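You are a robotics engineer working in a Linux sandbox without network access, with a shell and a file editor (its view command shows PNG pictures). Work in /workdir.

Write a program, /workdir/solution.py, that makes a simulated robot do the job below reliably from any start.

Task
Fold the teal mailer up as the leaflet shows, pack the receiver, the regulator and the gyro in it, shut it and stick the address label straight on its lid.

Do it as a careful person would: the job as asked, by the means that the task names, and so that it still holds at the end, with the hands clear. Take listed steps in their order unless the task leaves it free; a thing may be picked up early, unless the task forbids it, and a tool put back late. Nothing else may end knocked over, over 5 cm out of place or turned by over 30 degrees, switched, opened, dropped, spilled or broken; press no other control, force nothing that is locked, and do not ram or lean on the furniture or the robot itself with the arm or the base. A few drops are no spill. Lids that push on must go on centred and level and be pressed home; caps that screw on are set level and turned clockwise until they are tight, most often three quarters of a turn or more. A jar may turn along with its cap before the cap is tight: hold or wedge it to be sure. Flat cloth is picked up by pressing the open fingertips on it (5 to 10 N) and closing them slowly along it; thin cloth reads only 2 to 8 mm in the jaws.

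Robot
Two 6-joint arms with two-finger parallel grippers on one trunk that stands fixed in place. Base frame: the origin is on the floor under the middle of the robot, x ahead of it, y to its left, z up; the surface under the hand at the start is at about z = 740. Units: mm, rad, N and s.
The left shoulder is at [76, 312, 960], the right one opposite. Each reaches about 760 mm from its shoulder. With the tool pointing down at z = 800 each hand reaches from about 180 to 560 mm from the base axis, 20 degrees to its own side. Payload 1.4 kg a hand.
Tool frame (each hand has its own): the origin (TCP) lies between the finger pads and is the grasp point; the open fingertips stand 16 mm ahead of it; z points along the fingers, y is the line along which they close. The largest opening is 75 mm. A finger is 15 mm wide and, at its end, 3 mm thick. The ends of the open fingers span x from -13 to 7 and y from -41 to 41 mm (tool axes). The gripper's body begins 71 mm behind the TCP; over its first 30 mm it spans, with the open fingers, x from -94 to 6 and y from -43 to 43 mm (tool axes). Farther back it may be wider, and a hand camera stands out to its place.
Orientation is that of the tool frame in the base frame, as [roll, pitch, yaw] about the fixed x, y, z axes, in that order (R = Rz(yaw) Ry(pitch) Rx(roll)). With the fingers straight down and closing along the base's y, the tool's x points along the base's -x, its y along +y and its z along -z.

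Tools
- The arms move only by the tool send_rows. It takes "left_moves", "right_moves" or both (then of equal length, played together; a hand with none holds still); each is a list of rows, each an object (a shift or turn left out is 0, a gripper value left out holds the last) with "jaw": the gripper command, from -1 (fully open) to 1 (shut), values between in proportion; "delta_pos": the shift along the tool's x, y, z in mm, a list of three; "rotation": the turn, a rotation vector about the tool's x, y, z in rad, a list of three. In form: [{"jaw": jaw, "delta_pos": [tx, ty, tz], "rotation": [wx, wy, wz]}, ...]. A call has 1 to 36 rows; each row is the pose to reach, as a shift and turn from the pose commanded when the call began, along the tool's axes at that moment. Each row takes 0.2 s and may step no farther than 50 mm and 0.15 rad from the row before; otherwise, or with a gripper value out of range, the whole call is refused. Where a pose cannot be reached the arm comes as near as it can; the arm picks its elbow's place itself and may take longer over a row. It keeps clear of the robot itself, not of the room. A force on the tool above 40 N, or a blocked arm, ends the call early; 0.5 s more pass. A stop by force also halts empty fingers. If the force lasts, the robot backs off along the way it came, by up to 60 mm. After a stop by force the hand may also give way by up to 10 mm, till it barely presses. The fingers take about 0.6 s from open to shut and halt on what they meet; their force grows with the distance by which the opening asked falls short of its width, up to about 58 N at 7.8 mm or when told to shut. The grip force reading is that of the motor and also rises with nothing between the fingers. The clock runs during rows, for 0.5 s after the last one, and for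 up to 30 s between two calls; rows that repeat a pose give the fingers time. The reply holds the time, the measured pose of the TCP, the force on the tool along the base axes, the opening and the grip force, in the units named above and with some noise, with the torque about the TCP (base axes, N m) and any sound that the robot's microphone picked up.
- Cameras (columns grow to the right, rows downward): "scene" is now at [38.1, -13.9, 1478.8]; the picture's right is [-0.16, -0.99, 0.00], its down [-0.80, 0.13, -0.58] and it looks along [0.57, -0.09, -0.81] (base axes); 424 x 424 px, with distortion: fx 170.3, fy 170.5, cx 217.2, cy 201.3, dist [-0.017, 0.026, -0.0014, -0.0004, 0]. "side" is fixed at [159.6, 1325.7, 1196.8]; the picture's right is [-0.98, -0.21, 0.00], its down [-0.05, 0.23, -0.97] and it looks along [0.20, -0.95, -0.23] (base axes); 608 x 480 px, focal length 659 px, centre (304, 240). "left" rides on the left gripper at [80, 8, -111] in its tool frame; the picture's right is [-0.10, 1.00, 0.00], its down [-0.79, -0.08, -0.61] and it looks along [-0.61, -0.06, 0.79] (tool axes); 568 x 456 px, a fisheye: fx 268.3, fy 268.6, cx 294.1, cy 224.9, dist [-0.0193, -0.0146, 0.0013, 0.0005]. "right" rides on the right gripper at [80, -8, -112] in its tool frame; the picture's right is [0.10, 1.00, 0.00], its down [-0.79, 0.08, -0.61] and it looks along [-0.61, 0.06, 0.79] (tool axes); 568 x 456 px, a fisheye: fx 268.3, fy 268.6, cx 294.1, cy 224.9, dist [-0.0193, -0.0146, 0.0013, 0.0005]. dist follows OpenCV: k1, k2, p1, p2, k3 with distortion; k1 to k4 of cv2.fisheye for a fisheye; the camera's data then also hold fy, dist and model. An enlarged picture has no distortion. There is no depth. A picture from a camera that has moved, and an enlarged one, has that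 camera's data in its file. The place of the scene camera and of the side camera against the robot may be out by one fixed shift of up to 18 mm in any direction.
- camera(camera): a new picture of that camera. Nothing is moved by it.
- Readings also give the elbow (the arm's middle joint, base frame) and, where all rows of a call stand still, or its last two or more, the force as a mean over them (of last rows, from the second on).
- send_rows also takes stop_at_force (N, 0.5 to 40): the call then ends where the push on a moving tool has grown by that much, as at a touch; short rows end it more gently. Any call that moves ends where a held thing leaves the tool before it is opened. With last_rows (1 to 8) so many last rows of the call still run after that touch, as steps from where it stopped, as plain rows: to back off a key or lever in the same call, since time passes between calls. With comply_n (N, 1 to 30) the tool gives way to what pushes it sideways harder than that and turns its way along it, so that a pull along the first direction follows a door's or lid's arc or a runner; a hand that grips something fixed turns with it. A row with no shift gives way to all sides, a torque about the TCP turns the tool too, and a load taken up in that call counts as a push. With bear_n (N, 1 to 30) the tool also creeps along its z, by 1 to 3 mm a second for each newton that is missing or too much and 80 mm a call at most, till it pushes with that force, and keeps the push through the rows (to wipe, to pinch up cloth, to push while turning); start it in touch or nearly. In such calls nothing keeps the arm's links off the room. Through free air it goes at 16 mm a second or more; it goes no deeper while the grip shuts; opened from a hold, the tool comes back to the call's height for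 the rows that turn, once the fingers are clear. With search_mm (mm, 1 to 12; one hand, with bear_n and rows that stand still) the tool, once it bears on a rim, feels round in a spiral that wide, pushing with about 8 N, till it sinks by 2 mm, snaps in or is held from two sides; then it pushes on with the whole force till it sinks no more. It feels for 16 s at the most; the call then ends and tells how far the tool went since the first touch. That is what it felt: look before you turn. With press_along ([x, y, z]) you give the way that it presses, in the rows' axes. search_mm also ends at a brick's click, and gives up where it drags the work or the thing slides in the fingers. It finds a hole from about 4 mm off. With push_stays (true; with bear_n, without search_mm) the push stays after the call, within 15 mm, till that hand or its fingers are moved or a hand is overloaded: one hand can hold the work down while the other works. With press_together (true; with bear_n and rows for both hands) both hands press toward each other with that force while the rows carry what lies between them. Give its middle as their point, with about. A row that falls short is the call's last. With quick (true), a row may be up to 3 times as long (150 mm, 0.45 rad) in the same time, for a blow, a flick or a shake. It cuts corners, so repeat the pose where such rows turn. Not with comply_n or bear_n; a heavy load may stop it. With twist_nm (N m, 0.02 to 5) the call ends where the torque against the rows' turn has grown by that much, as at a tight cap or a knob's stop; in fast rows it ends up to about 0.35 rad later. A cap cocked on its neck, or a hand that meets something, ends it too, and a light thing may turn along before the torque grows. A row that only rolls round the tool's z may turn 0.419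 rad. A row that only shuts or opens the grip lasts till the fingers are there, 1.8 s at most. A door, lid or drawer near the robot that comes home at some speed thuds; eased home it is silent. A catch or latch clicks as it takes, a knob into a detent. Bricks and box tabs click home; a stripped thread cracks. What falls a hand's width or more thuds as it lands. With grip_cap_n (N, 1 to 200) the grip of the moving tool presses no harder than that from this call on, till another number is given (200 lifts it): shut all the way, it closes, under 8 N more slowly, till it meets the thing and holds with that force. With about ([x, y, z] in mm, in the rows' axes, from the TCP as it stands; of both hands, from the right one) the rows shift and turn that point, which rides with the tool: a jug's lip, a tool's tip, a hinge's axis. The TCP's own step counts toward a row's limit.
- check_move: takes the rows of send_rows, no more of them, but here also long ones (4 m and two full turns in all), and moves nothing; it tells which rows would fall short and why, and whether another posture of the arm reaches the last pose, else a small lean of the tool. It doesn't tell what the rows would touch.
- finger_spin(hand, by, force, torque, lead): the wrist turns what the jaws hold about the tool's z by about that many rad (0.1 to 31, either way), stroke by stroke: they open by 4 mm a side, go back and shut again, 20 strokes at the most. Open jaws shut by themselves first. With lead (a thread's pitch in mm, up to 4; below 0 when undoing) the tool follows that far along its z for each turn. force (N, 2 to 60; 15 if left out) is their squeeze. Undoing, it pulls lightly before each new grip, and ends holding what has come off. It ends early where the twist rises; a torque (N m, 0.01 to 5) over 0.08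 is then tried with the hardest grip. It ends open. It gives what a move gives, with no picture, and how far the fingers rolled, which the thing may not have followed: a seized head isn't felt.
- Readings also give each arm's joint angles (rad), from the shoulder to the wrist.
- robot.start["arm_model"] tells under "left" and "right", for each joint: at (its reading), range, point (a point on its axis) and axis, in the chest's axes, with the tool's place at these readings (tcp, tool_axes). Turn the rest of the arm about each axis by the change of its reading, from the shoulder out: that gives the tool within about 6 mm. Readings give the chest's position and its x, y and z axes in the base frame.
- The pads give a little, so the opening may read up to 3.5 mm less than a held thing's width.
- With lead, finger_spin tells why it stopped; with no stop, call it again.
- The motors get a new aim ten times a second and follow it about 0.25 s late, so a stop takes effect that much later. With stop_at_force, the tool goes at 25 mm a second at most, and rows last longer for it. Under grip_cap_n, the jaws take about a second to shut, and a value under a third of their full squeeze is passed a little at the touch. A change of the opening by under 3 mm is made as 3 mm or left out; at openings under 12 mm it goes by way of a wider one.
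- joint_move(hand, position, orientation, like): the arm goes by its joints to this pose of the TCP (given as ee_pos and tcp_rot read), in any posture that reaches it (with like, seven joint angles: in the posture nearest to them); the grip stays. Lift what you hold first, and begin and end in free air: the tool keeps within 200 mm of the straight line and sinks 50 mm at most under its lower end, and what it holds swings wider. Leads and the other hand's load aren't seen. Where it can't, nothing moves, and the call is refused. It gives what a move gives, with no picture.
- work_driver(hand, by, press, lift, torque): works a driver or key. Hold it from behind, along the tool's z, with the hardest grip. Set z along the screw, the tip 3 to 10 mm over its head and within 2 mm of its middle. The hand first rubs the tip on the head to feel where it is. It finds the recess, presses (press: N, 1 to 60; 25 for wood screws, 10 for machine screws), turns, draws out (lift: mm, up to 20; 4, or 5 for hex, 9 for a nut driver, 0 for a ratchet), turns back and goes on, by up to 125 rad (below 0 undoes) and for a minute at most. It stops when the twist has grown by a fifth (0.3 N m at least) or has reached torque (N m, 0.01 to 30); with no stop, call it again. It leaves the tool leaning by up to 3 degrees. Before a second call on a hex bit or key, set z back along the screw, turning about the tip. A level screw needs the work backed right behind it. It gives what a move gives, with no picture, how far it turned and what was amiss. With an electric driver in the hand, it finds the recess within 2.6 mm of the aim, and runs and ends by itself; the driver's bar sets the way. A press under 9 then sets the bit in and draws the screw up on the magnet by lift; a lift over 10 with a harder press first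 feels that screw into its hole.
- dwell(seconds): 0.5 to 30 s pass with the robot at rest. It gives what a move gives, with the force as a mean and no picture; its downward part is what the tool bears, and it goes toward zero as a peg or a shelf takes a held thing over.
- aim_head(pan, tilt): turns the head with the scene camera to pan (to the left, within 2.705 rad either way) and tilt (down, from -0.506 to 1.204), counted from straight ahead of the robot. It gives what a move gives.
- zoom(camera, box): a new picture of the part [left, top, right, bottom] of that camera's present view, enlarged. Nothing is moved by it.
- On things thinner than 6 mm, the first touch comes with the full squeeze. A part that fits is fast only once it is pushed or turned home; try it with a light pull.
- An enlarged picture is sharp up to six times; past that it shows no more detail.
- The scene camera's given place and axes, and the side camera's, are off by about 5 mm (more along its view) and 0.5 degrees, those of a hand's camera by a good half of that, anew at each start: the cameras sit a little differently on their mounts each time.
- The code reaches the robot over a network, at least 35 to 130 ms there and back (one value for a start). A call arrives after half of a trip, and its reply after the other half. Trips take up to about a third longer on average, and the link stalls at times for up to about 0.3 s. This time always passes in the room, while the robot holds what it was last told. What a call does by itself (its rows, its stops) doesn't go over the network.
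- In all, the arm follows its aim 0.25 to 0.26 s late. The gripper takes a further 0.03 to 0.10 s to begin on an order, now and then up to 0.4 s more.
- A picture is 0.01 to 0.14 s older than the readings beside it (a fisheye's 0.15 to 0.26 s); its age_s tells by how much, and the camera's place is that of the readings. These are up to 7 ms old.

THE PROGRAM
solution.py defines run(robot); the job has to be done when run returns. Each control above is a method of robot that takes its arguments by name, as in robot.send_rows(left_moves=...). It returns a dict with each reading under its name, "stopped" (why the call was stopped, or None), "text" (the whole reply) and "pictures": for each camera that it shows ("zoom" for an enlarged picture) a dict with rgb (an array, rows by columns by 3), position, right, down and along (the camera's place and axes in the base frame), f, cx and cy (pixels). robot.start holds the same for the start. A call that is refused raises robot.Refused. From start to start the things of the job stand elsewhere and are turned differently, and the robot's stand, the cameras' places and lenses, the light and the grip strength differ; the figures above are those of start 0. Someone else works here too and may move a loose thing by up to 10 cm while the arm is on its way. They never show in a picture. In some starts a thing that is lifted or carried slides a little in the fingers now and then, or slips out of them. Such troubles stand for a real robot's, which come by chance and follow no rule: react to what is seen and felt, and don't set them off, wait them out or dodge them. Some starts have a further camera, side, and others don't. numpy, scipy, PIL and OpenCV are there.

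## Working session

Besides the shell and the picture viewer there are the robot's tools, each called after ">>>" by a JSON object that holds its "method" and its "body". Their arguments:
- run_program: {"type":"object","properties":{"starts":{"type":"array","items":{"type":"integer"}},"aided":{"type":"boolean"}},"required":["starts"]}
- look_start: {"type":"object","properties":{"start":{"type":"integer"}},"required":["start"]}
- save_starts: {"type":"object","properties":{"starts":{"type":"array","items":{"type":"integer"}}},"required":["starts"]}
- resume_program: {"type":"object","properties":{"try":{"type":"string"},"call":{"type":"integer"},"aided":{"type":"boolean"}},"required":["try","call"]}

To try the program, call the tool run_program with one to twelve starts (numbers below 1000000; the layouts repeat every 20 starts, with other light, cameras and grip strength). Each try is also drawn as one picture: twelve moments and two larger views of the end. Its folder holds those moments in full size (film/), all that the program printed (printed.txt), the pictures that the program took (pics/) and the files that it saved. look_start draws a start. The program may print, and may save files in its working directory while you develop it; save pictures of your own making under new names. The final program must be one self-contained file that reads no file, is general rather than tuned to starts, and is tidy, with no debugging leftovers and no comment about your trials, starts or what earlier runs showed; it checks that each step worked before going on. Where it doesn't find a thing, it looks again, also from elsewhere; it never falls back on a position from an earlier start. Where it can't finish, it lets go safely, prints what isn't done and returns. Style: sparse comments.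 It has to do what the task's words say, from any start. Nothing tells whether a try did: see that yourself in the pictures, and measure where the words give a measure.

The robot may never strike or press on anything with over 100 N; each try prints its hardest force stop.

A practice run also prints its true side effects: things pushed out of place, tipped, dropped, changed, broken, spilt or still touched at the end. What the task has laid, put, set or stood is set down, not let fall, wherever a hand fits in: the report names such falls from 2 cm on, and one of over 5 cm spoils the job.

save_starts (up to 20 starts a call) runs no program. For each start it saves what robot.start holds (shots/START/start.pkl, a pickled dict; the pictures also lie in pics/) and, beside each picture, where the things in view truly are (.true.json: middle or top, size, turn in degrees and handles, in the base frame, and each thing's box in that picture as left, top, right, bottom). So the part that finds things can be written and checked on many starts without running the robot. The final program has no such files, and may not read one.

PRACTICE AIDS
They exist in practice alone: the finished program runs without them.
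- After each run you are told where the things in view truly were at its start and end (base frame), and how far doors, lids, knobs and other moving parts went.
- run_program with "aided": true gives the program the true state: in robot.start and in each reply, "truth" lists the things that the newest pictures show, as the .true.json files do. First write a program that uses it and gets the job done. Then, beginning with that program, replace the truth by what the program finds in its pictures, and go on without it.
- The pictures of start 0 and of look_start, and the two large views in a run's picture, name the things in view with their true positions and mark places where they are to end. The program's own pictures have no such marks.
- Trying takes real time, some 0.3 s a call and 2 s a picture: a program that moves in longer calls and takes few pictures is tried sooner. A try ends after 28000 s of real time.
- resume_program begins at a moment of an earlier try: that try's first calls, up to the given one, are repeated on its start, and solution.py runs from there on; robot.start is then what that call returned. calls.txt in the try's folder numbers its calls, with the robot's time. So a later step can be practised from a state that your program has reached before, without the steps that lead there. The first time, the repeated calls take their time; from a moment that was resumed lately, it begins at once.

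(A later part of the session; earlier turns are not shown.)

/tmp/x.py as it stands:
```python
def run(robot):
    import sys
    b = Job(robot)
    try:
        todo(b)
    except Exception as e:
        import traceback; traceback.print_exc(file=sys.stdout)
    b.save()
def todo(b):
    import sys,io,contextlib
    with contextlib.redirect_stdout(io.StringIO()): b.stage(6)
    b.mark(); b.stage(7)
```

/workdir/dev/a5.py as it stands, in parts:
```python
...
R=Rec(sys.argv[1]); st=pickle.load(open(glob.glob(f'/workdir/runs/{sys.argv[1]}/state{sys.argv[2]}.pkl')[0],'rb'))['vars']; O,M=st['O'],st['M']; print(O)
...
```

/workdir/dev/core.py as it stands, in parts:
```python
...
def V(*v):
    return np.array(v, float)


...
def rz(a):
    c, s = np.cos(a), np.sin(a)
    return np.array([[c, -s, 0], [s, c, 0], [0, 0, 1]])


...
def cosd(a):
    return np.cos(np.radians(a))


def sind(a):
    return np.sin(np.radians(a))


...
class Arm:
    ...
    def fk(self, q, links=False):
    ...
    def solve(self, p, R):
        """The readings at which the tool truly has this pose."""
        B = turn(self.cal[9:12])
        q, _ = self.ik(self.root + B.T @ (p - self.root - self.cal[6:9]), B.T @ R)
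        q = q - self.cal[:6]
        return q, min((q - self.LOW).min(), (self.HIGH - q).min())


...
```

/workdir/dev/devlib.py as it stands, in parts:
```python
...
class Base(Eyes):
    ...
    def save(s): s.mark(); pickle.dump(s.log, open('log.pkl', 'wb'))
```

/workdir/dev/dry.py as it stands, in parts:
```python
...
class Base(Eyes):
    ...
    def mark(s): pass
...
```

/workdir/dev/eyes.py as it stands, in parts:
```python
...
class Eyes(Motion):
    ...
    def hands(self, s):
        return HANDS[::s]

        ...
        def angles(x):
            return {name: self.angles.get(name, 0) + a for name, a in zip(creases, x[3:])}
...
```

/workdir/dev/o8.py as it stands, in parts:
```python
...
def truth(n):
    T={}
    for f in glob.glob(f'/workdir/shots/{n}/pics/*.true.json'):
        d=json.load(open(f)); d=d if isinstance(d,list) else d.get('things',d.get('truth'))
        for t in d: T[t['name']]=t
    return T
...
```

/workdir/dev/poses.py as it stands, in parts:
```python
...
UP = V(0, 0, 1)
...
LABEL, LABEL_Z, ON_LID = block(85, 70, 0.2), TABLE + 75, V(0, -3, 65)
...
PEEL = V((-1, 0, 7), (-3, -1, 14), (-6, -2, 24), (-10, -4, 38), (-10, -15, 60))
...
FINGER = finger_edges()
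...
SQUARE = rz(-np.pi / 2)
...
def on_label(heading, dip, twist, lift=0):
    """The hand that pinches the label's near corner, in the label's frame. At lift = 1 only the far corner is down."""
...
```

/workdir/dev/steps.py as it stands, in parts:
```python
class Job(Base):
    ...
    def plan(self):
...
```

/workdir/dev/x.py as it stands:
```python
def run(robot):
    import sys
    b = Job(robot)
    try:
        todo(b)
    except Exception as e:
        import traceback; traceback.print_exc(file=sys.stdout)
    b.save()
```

View /workdir/pics/a.png

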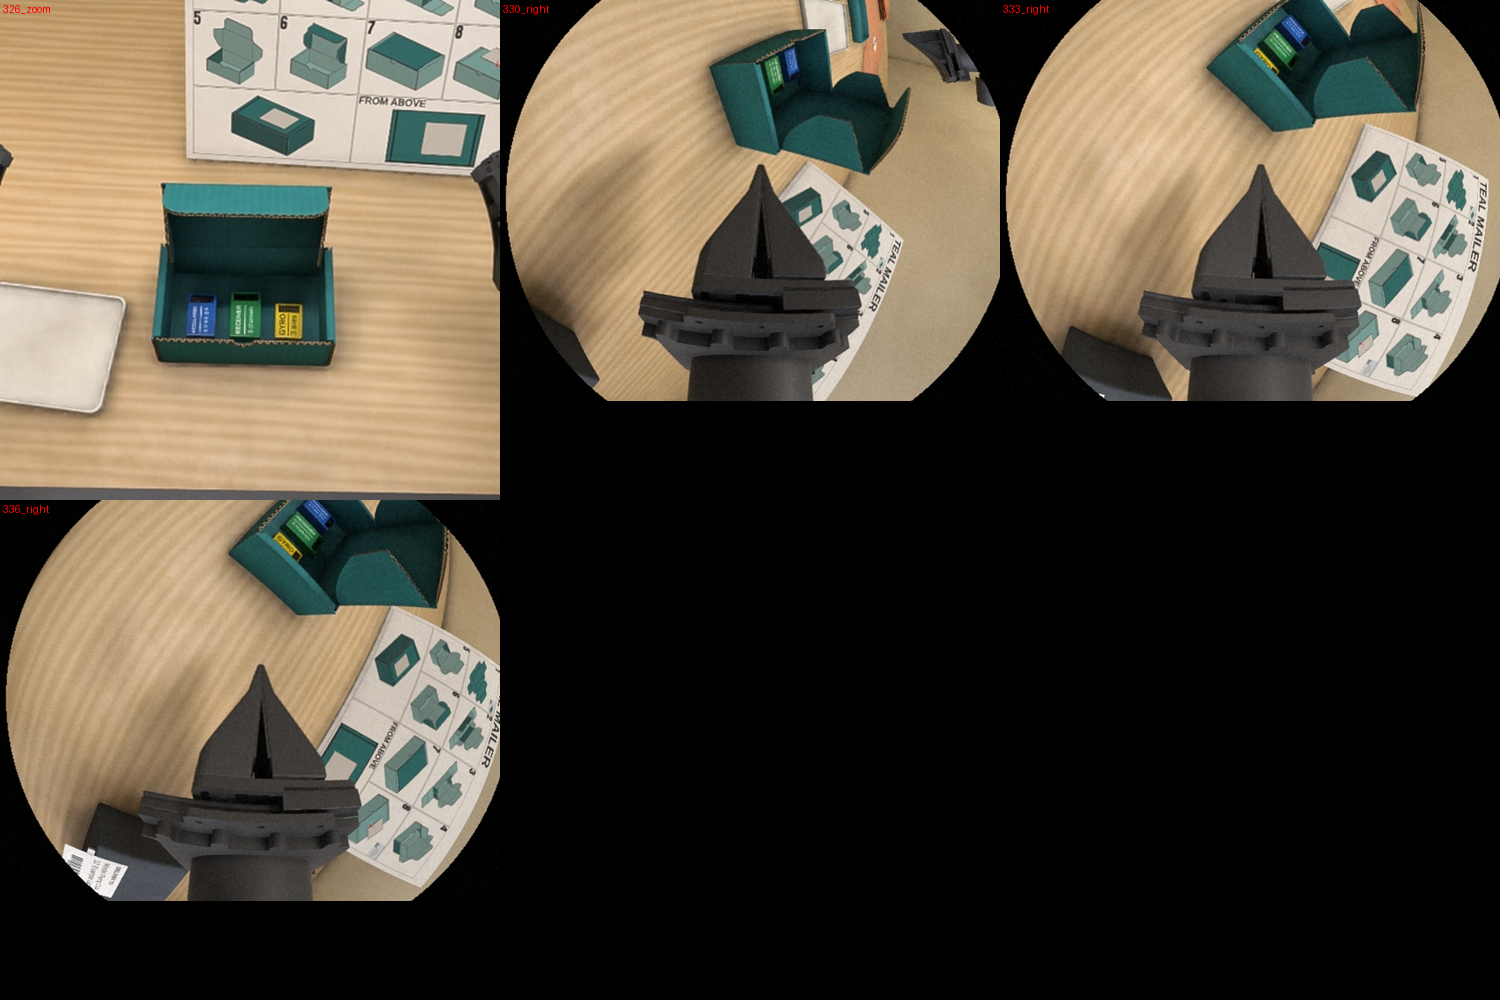

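```bash
cd /workdir && sed -i 's/^BESIDE = .*/BESIDE = V(195, -5, 100), lean(-1.6, 0.3, -105)/' dev/poses.py && cat > dev/x1.py <<'E'
def todo(b):
    import sys
    sys.stdout=open('out.txt','w',buffering=1)
    b.angles.update({'wing+':98,'wing-':98,'tuck':65,'lid':0})
    for name,step in b.plan()[8:]: step(); b.mark()
E
./mk "dev/x.py dev/x1.py" 91 275 4
```

```text
(no output)
```

>>> {"method": "resume_program", "body": {"try": "091_start4", "call": 275, "aided": true}}

```text
start 4: the program ran to its end; ended at 750 s after 58 calls; force stops 0; side effects: none; picture: runs/102_start4/film.png
truly, at the start (base frame, mm): teal mailer middle [258.0, -112.0, 741.0], turned -104.0 degrees; receiver middle [343.0, 270.0, 752.0], turned -10.0 degrees; teal mailer inside top [262.0, -113.0, 743.0], turned -104.0 degrees; regulator middle [335.0, 195.0, 753.0], turned -3.0 degrees; gyro middle [351.0, 345.0, 752.0], turned -1.0 degrees; address label middle [328.0, -466.0, 815.0], turned -94.0 degrees; teal mailer back wall middle [343.0, -134.0, 741.0], turned to -0.0 degrees (shut 90.0, open 0.0); teal mailer left inner wall middle [306.0, 76.0, 741.0], turned to 0.0 degrees (shut 90.0, open 0.0); teal mailer left wall top middle [297.0, 43.0, 741.0], turned to 0.0 degrees (shut 90.0, open 0.0); teal mailer left back ear middle [370.0, -22.0, 741.0], turned to 0.0 degrees (shut 90.0, open 0.0); teal mailer left outer wall middle [289.0, 9.0, 741.0], turned to -0.0 degrees (shut 90.0, open 0.0); teal mailer lid middle [427.0, -155.0, 741.0], turned to -0.0 degrees (shut 90.0, open 0.0); teal mailer right back ear middle [314.0, -245.0, 741.0], turned to 0.0 degrees (shut 90.0, open 0.0); spares tray middle [343.0, 270.0, 746.0], turned -7.0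 degrees; teal mailer front wall middle [173.0, -91.0, 741.0], turned to 0.0 degrees (shut 90.0, open 0.0); teal mailer right outer wall middle [227.0, -234.0, 741.0], turned to -0.0 degrees (shut 90.0, open 0.0)
truly, at the end (base frame, mm): teal mailer middle [384.0, -7.0, 741.0], turned -91.0 degrees; receiver middle [379.0, -7.0, 751.0], turned -1.0 degrees; teal mailer inside top [388.0, -7.0, 743.0], turned -91.0 degrees; regulator middle [378.0, 42.0, 752.0], turned -1.0 degrees; gyro middle [372.0, -56.0, 751.0], turned -2.0 degrees; address label middle [328.0, -466.0, 815.0], turned -94.0 degrees; sunscreen middle [215.0, 485.0, 781.0], turned -100.0 degrees; label feeder middle [375.0, -470.0, 777.0], turned -94.0 degrees; stopwatch middle [214.0, 566.0, 748.0], turned -75.0 degrees; spares tray middle [346.0, 267.0, 746.0], turned -7.0 degrees; field tray middle [345.0, 530.0, 755.0], turned 0.0 degrees; teal mailer right wall top middle [382.0, -97.0, 804.0], turned to 91.7 degrees (shut 90.0, open 0.0); teal mailer left wall top middle [385.0, 83.0, 804.0], turned to 92.8 degrees (shut 90.0, open 0.0); teal mailer right outer wall middle [382.0, -101.0, 773.0], turned to 89.6 degrees (shut 90.0, open 0.0); teal mailer right inner wall middle [382.0, -93.0, 773.0], turned to 87.6 degrees (shut 90.0, open 0.0); teal mailer right lid wing middle [383.0, -86.0, 779.0], turned to 98.0 degrees (shut 90.0, open 0.0)
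truly, parts that move: teal mailer back wall turns from 90 (shut) to 0 (open) degrees: -0 at the start, -0 to 91.1 on the way, 90.9 at the end; teal mailer left inner wall turns from 90 (shut) to 0 (open) degrees: 0 at the start, 0 to 87.5 on the way, 86.5 at the end; teal mailer left wall top turns from 90 (shut) to 0 (open) degrees: 0 at the start, 0 to 94 on the way, 92.8 at the end; teal mailer left back ear turns from 90 (shut) to 0 (open) degrees: 0 at the start, 0 to 0 on the way, 0 at the end; teal mailer left outer wall turns from 90 (shut) to 0 (open) degrees: -0 at the start, -0 to 90.4 on the way, 89.6 at the end; teal mailer lid turns from 90 (shut) to 0 (open) degrees: -0 at the start, -0.3 to 91.5 on the way, 91.5 at the end; teal mailer right back ear turns from 90 (shut) to 0 (open) degrees: 0 at the start, 0 to 0 on the way, 0 at the end; teal mailer front wall turns from 90 (shut) to 0 (open) degrees: 0 at the start, 0 to 89.4 on the way, 89.4 at the end
```

```bash
cd /workdir && ./o 102; ./mont 102 5 360 | tail -1
```

```text
  lid [[167, 1], [171, 1], [8, 33], [9, 34], [7, 70], [8, 88], [25, 89]]
  locate near [ 0.1 -0.2] 0.1 {} 237 0.94
[282] beside  r 196,-6,99 d -1,1,1 F -1,0,0 l -87,4,62 d 2,1,2 F 0,-1,1 w10 box 5,0,1 0
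[283] holds  r 195,-6,99 d -1,1,1 F 0,0,1 l -87,4,54 d 2,1,5 F -3,1,20 w11 box 5,1,1 0
[285] astride  r 3,45,199 d 2,0,2 F 1,-5,-2 w56 l -91,4,54 d 2,1,5 F -1,1,19 w11 box 0,1,1 0 T=65
[286] bent  r 5,40,146 d -5,4,-2 F 1,-5,5 w56 l -91,4,54 d 2,1,5 F -2,0,20 w11 box 0,1,1 0 T=116 L=4
[287] ((4.149944568099242), 17, 34)  r 5,-12,120 d -5,5,2 F 0,-2,5 w42 l -91,4,54 d 2,1,5 F -2,1,20 w11 box 0,1,1 0 T=116 L=38
[288] (51,)  r 5,-26,99 d -5,3,2 F -1,-2,2 w42 l -91,4,54 d 2,1,5 F -3,2,19 w11 box 0,1,1 0 T=116 L=55
[289]  ! stopped in row 1 (right hand): the held thing left the tool; the commanded pose is now the measured one
[289] (59, 66)  r 3,-28,94 d 0,0,0 F -1,-1,1 w41 l -90,7,61 d 0,0,0 F -1,1,1 w10 box 2,2,1 -1 T=116 L=59
[290] rolled  r 1,-39,78 d -1,1,4 F 0,0,3 w42 l -91,5,54 d 1,2,7 F -2,1,22 w12 box 2,3,1 -1 T=102 L=74
[291] opened  r 4,-47,73 d -4,-2,4 F 0,1,2 w62 l -91,5,54 d 1,2,7 F -2,1,20 w11 box 2,2,1 -1 T=100 L=78
[292] pressed  r 6,-51,57 d -6,-3,6 F 0,-1,10 w66 l -91,5,54 d 1,2,7 F -2,0,22 w11 box 2,2,1 -1 T=88 L=91
[293] free  r 20,-54,119 d 0,-1,1 F 0,0,-1 w66 box 2,2,1 -1 L=91 T=88
  lid [[6, 0], [6, 15], [3, 31], [6, 49], [73, 70], [73, 88], [184, 89]]
[297] looked  r 196,-8,98 d -1,3,2 F -1,0,1 box 2,2,1 -1 L=91
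  locate near [ 0.3 -1.6] -0.6 {} 226 0.97
MARK 298
  spot white [ 327.3 -465.7  816.5] -94.1 0.92 103 0.93
label ((7.302562005411921), 1, 60, (10, 50), (5, 25))
  spot white [ 325.5 -468.2  817.7] -94.3 0.94 107 0.95
  spot white [ 325.8 -467.9  818.1] -94.0 0.81 99 0.86
truth [328.0, -466.0, 815.0] -94.0
[308] label  r 21,-20,19 d 1,-1,-2 F 1,0,-1 box -461,22,-75 3
[310] peeled  r 13,-35,79 d -1,-1,-2 F 0,0,0 l -853,-160,139 d -3,1,-5 F 0,0,0 box -461,22,-75 3
   label [459.9 -47.   74. ] -3.0 0 [815.0, 816.0]
  spot white [ 337.4 -355.7  816.4] -79.5 0.55 24 0.39
  spot white [ 337.4 -355.7  816.4] -79.5 0.55 24 0.39
  locate near [0.2 0.3] 0.2 {} 189 0.92
[317] over  r 17,-26,117 d 1,1,3 F 0,0,3 l -148,28,144 d -1,2,6 F 0,-2,-1 box 1,1,1 -0 L=91 T=88
   label [459.9 -47.   74. ] -3.0 0 [815.0, 816.0]
MARK 317
[319] laid  r 31,-26,73 d -2,2,2 F 0,-1,1 l -148,28,144 d -1,2,6 F 0,-1,0 box 1,1,1 -0 L=91 T=88
   label [459.9 -47.   74. ] -3.0 0 [815.0, 816.0]
[323] out  r 60,-39,90 d -2,-1,-1 F 0,0,1 w12 l -8,5,63 d 3,5,2 F -1,0,15 box 1,1,1 -0 L=91 T=88
   label [459.9 -47.   74. ] -3.0 0 [815.0, 816.0]
[330] dabbed  r 231,-36,171 d -1,-4,-1 F 0,1,-1 l -149,-2,144 d -1,2,6 F 0,2,0 box 1,2,1 -0 L=92 T=88
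   label [459.9 -48.   74. ] -3.0 0 [815.0, 816.0]
  locate near [ 0.2 -0.6] -0.1 {} 218 0.96
  spot white [319.1  51.5 805. ] -45.0 -0.2 0 0.0
  spot white [319.1  51.5 805. ] -45.0 -0.2 0 0.0
Traceback (most recent call last):
  File "solution.py", line 1526, in run
    todo(b)
    ~~~~^^^
  File "solution.py", line 1534, in todo
    for name,step in b.plan()[8:]: step(); b.mark()
                                   ~~~~^^
  File "solution.py", line 1521, in <lambda>
    ('the label', lambda: (self.stick_label(*self.retry(self.take_label)), self.check()))]
                                                                           ~~~~~~~~~~^^
  File "solution.py", line 1508, in check
    need(found, 'the label is not on the lid')
    ~~~~^^^^^^^^^^^^^^^^^^^^^^^^^^^^^^^^^^^^^^
  File "solution.py", line 561, in need
    raise Stuck(trouble)
<run_path>.Stuck: the label is not on the lid
MARK 333
(1800, 1440) 17
```

View /workdir/pics/a.png

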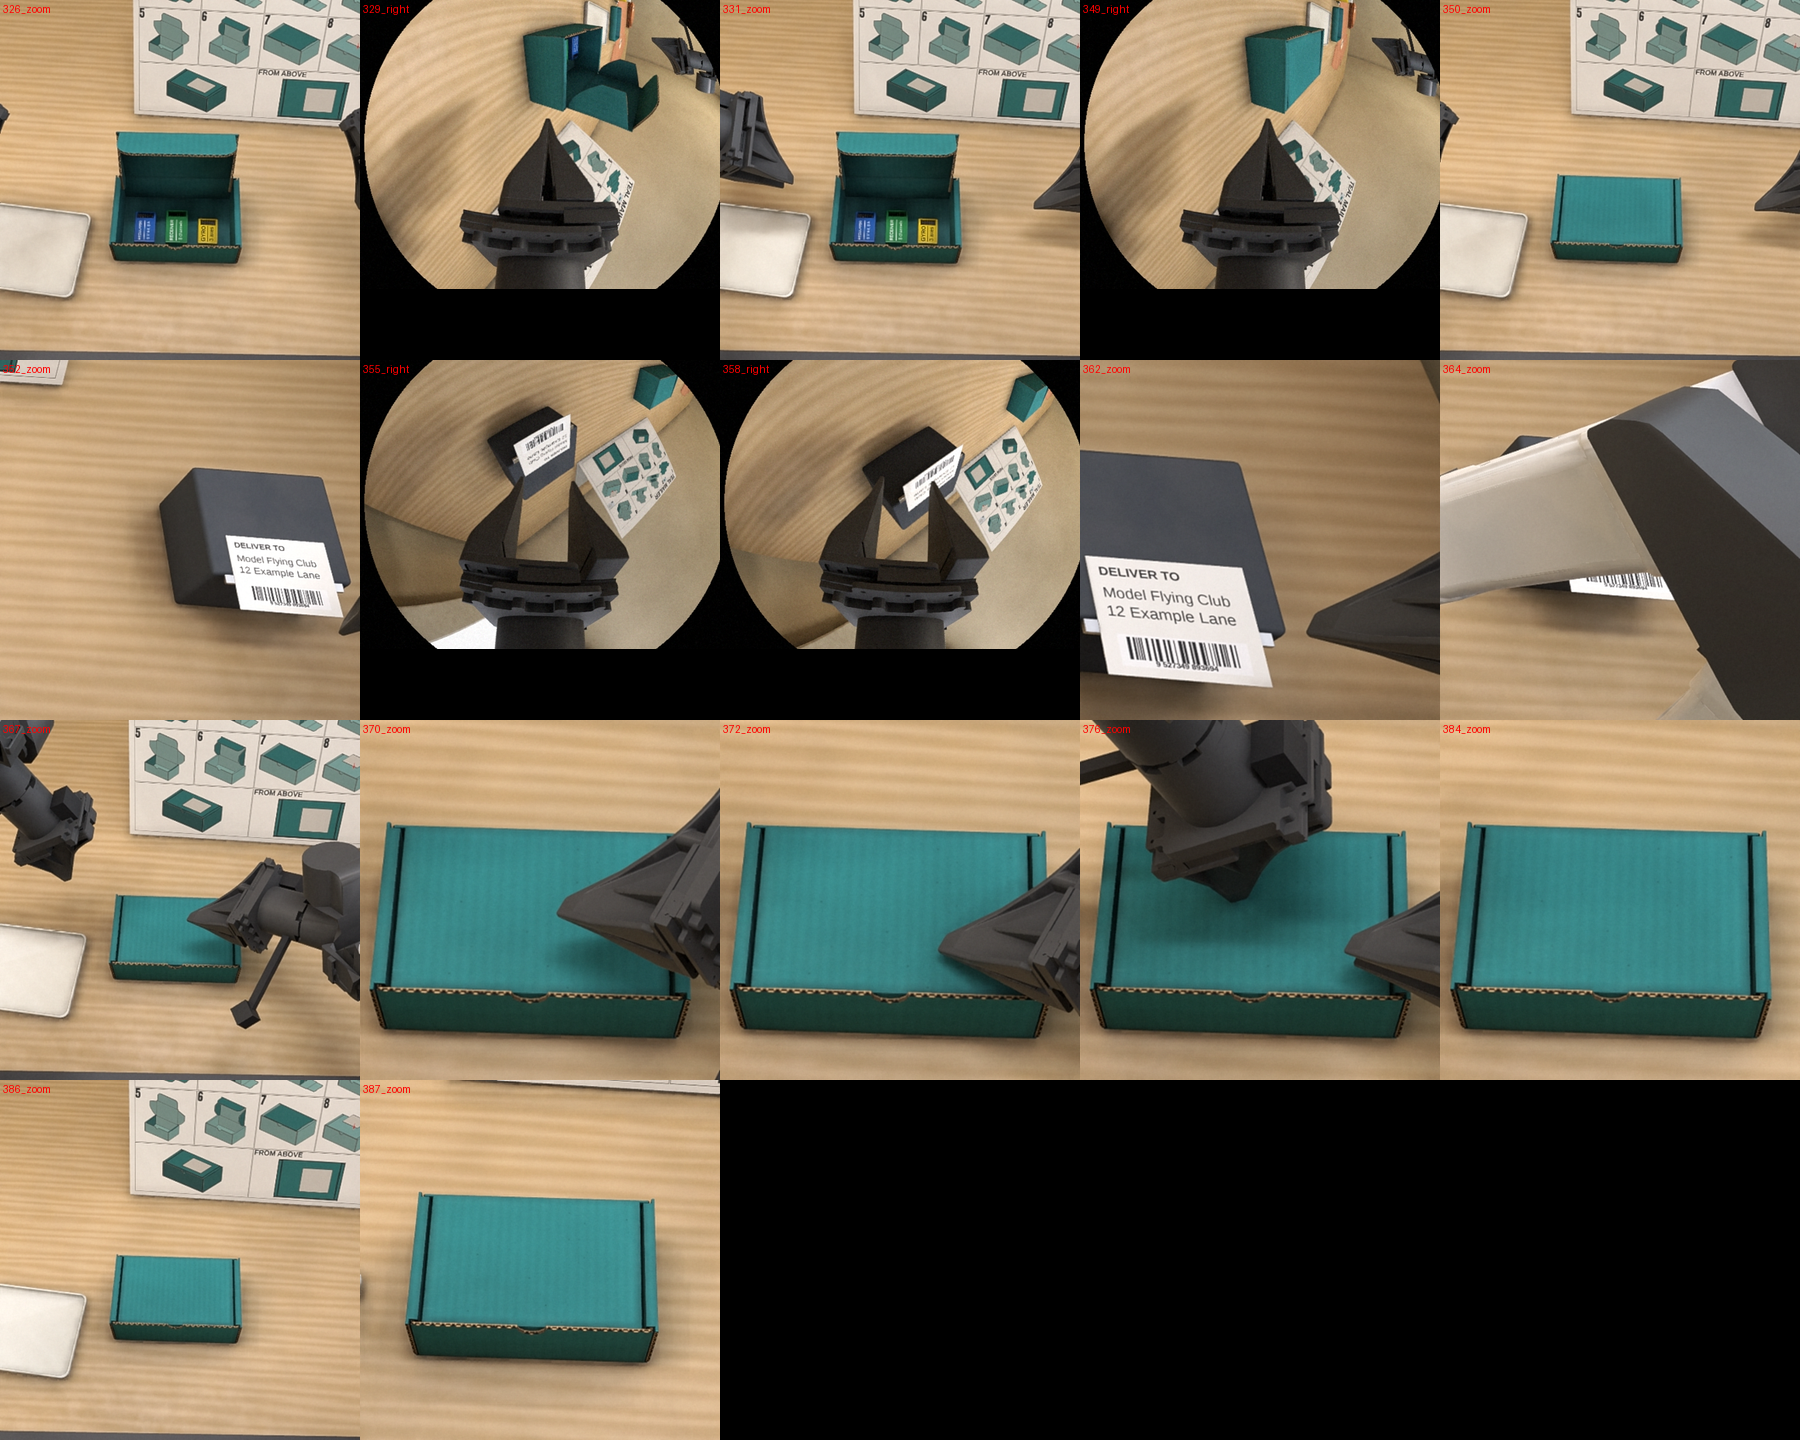

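```bash
cd /workdir && python3 - <<'E'
from PIL import Image,ImageDraw
import glob
ims=[]
for n in (0,1,2,4,5,6,7,10,14,16,17,19):
    im=Image.open(glob.glob(f'shots/{n}/pics/*scene.png')[0]).convert('RGB').resize((424,424)); ImageDraw.Draw(im).text((3,3),str(n),fill='red'); ims.append(im)
W=Image.new('RGB',(424*4,424*3))
for i,im in enumerate(ims): W.paste(im,(i%4*424,i//4*424))
W.save('pics/a.png')
E
```

```text
(no output)
```

View /workdir/pics/a.png

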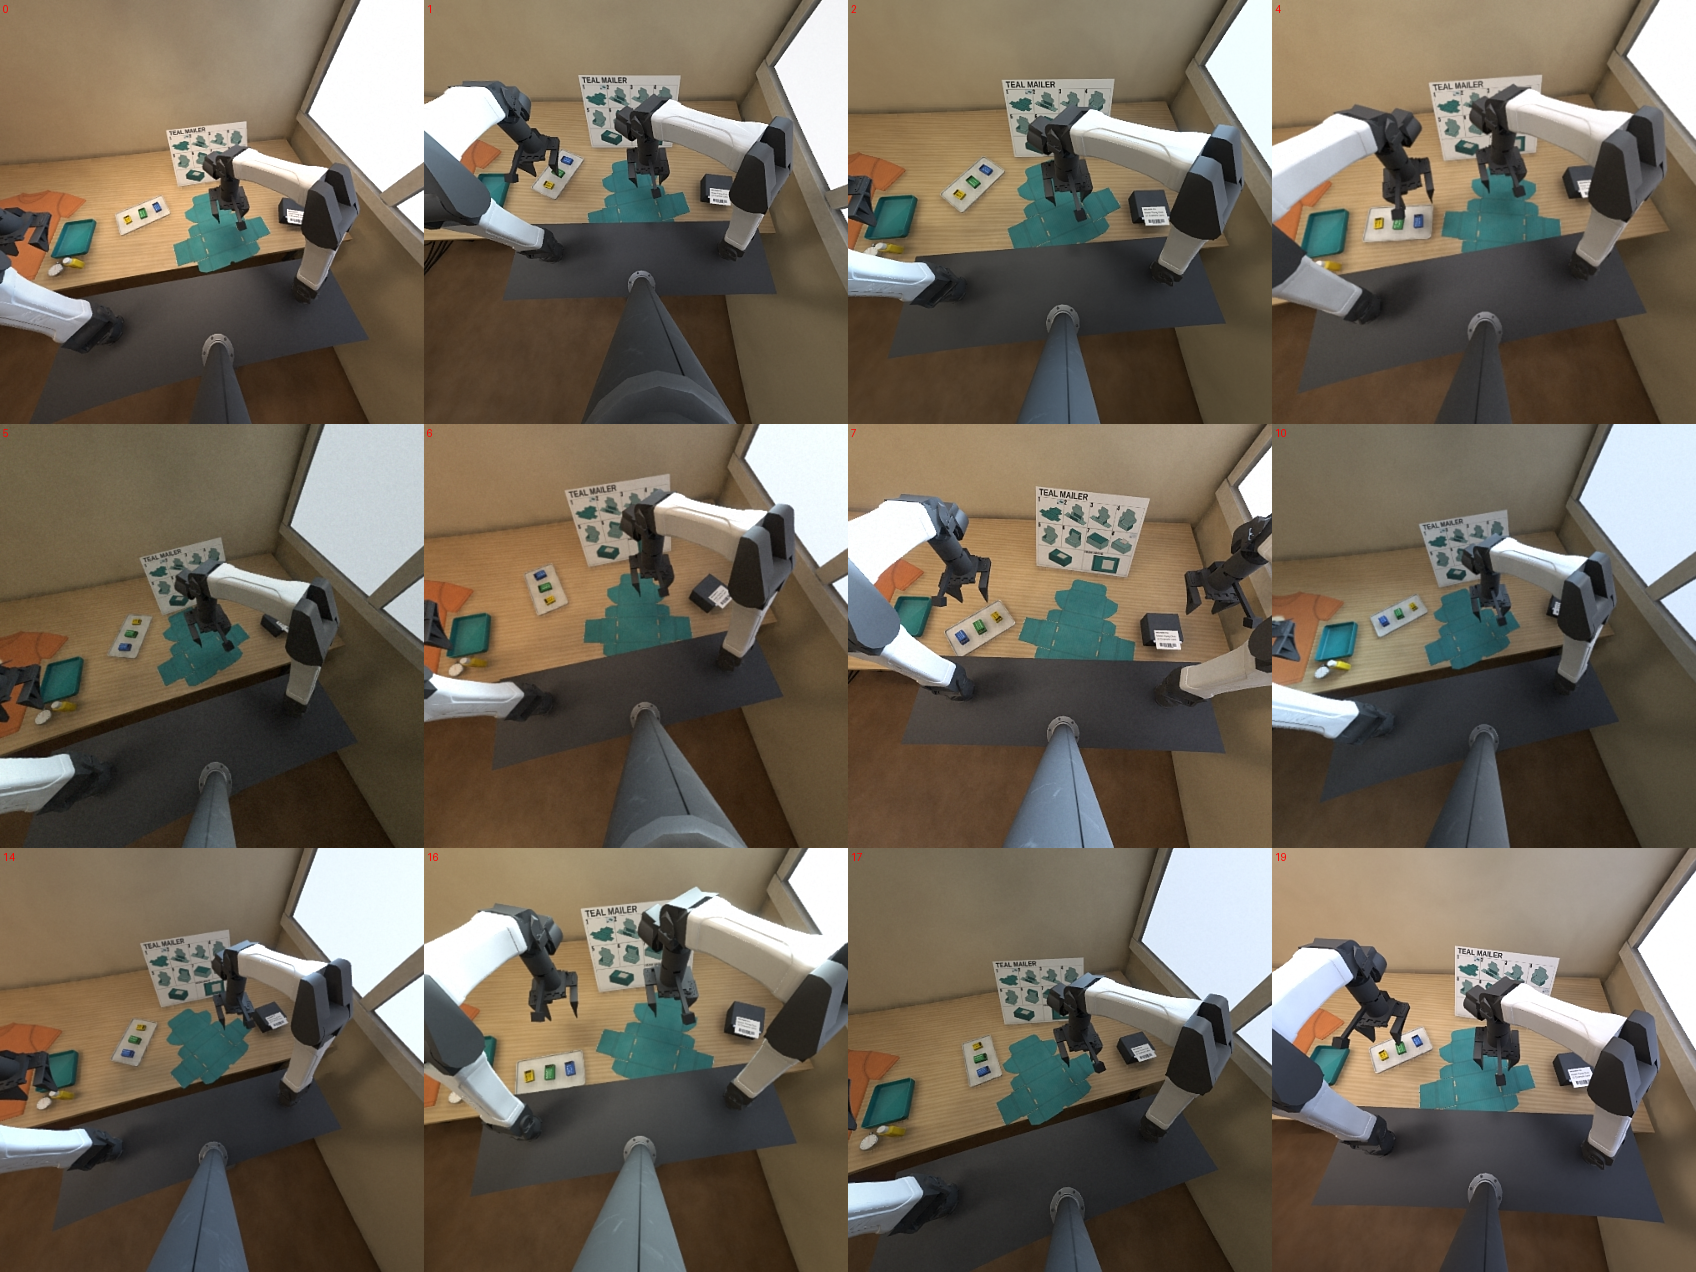

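```bash
cd /workdir && cat > /tmp/t.py <<'E'
import sys; sys.path.insert(0,'/workdir/dev')
from dry import *
b=Job(4); b.O,b.M=V(385,0,740),SQUARE
def toll(s,O,M,heading,tilt,shifts,p):
    arm,M,(tip,R)=b.arm[b.hands(s)[0]],M*V(s,1,1),on_label(heading,*tilt)
    ease=min(arm.ease(O+M@(tip+d),M@R*V(1,s,1)) for d in shifts)
    beyond=p[1]-min(k[1] for k in arm.fk(arm.solve(O+M@tip,M@R*V(1,s,1))[0],True)[4:6])
    return max(18-ease,0)**2/20+(tilt[0]/2+tilt[1])/10+max(beyond-140,0)**2/300,round(ease),round(beyond),tilt
clear=lambda tip,R:(tip+np.vstack([FINGER,FINGER*V(1,-1,1)])@R.T)[:,2].min()>1
LAYT={h:min(toll(1,b.O,b.M,h,t,ON_LID+V((0,0,0),(-20,0,45),(27,-14,18)),V(0,-400,0)) for t in product(range(5,31,5),range(10,41,5)) if clear(*on_label(h,*t))) for h in range(0,81,10)}
for h,v in LAYT.items(): print(h,round(v[0],1),v[1:])
for n in range(20):
    l=truth(n)['address label']; p=V(*l['centre']); L=rz(np.radians(l['yaw'])); o=[]
    for s,h in product((1,-1),range(0,81,10)):
        way=30*V(sind(h),-cosd(h),-0.17),0*UP,PEEL[-1]
        t=min(toll(s,p,L,h,t,way,p) for t in product(range(10,51,8),range(0,31,10)))
        o.append((t[0]+LAYT[h][0],f"{'RL'[s<0]}{h}:e{t[1]},b{t[2]},{t[3]}"))
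    print(n,p[:2],l['yaw'],' '.join(f'{a:.1f} {t}' for a,t in sorted(o)[:4]))
E
python3 /tmp/t.py
```

```text
0 6.0 (14, -335, (20, 40))
10 3.5 (15, -272, (20, 20))
20 3.9 (16, -264, (25, 25))
30 4.0 (17, -250, (30, 25))
40 4.0 (17, -232, (30, 25))
50 3.3 (16, -201, (30, 15))
60 2.6 (16, -188, (20, 15))
70 2.2 (24, -187, (5, 20))
80 2.2 (29, -190, (5, 20))
0 [ 354. -434.] -109.0 4.4 L50:e14,b-207,(10, 0) 5.6 R20:e22,b78,(34, 0) 5.7 R30:e27,b105,(34, 0) 5.7 R40:e23,b129,(34, 0)
1 [ 278. -338.] -98.0 5.7 L80:e16,b-190,(26, 20) 5.9 L70:e15,b-190,(26, 20) 6.5 L60:e18,b-171,(18, 30) 8.4 L50:e14,b-155,(26, 30)
2 [ 249. -356.] -93.0 5.8 L80:e17,b-177,(10, 30) 6.2 L70:e20,b-174,(18, 30) 10.0 R30:e15,b77,(50, 30) 10.1 R40:e15,b103,(50, 30)
3 [ 272. -309.] -116.0 2.8 L80:e20,b-185,(10, 0) 3.4 L70:e16,b-198,(18, 0) 5.1 L60:e16,b-197,(26, 10) 6.6 L50:e21,b-185,(26, 20)
4 [ 328. -466.] -94.0 5.2 R10:e19,b93,(34, 0) 5.6 R20:e25,b119,(34, 0) 6.7 R30:e32,b129,(34, 10) 7.5 R40:e28,b147,(26, 20)
5 [ 391. -485.] -70.0 5.2 R10:e24,b152,(26, 0) 7.0 R0:e16,b132,(18, 0) 7.1 R20:e29,b146,(42, 10) 8.3 R30:e23,b147,(42, 20)
6 [ 318. -404.] -58.0 6.6 R10:e28,b141,(42, 10) 8.0 R20:e33,b141,(42, 20) 8.1 R0:e28,b139,(42, 0) 9.0 R30:e23,b152,(50, 20)
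7 [ 251. -363.] -91.0 5.8 L80:e17,b-177,(10, 30) 6.2 L70:e17,b-173,(18, 30) 9.6 R50:e14,b138,(50, 30) 10.0 R30:e15,b80,(50, 30)
8 [ 327. -410.] -106.0 2.8 L70:e17,b-205,(10, 0) 4.2 L60:e14,b-207,(18, 0) 5.8 R40:e24,b144,(34, 0) 6.0 R30:e16,b113,(34, 0)
9 [ 433. -299.] -89.0 2.8 L70:e18,b-202,(10, 0) 2.8 L80:e19,b-202,(10, 0) 3.2 L60:e17,b-196,(10, 0) 3.8 L50:e18,b-185,(10, 0)
10 [ 371. -451.] -122.0 5.0 R50:e19,b116,(34, 0) 5.0 R60:e15,b151,(34, 0) 5.6 R70:e24,b152,(18, 20) 5.7 R30:e20,b65,(34, 0)
11 [ 359. -356.] -70.0 5.4 R10:e28,b148,(34, 0) 5.8 L80:e20,b-164,(10, 30) 7.1 R20:e41,b145,(42, 10) 7.7 R0:e21,b124,(34, 0)
12 [ 442. -373.] -59.0 2.8 L80:e18,b-170,(10, 0) 2.8 L70:e17,b-154,(10, 0) 3.6 L60:e15,b-135,(10, 0) 6.2 R10:e42,b149,(50, 0)
13 [ 341. -354.] -115.0 2.8 L70:e22,b-199,(10, 0) 3.1 L60:e22,b-207,(10, 0) 3.8 L50:e22,b-209,(10, 0) 5.0 R50:e18,b135,(34, 0)
14 [ 410. -433.] -81.0 4.4 R10:e18,b129,(18, 0) 5.6 R20:e22,b151,(26, 0) 6.9 R0:e25,b102,(18, 0) 7.2 R30:e23,b149,(18, 20)
15 [ 252. -333.] -98.0 5.8 L80:e17,b-176,(10, 30) 6.2 L70:e25,b-176,(18, 30) 6.7 L60:e16,b-171,(18, 30) 10.1 R40:e15,b95,(50, 30)
16 [ 306. -448.] -115.0 5.7 R30:e21,b87,(34, 0) 5.7 R40:e24,b120,(34, 0) 6.0 R50:e29,b141,(34, 10) 6.5 R60:e20,b131,(18, 30)
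17 [ 351. -458.] -88.0 5.2 R10:e22,b108,(34, 0) 5.6 R20:e30,b134,(34, 0) 6.6 R30:e26,b149,(26, 10) 7.7 R0:e21,b80,(34, 0)
18 [ 358. -368.] -70.0 5.4 R10:e27,b148,(34, 0) 5.8 L80:e19,b-164,(10, 30) 7.1 R20:e41,b145,(42, 10) 7.7 R0:e21,b124,(34, 0)
19 [ 305. -338.] -80.0 5.8 L80:e17,b-173,(10, 30) 6.0 R10:e20,b122,(50, 0) 6.2 R20:e16,b151,(34, 0) 6.9 L70:e14,b-163,(18, 30)
```

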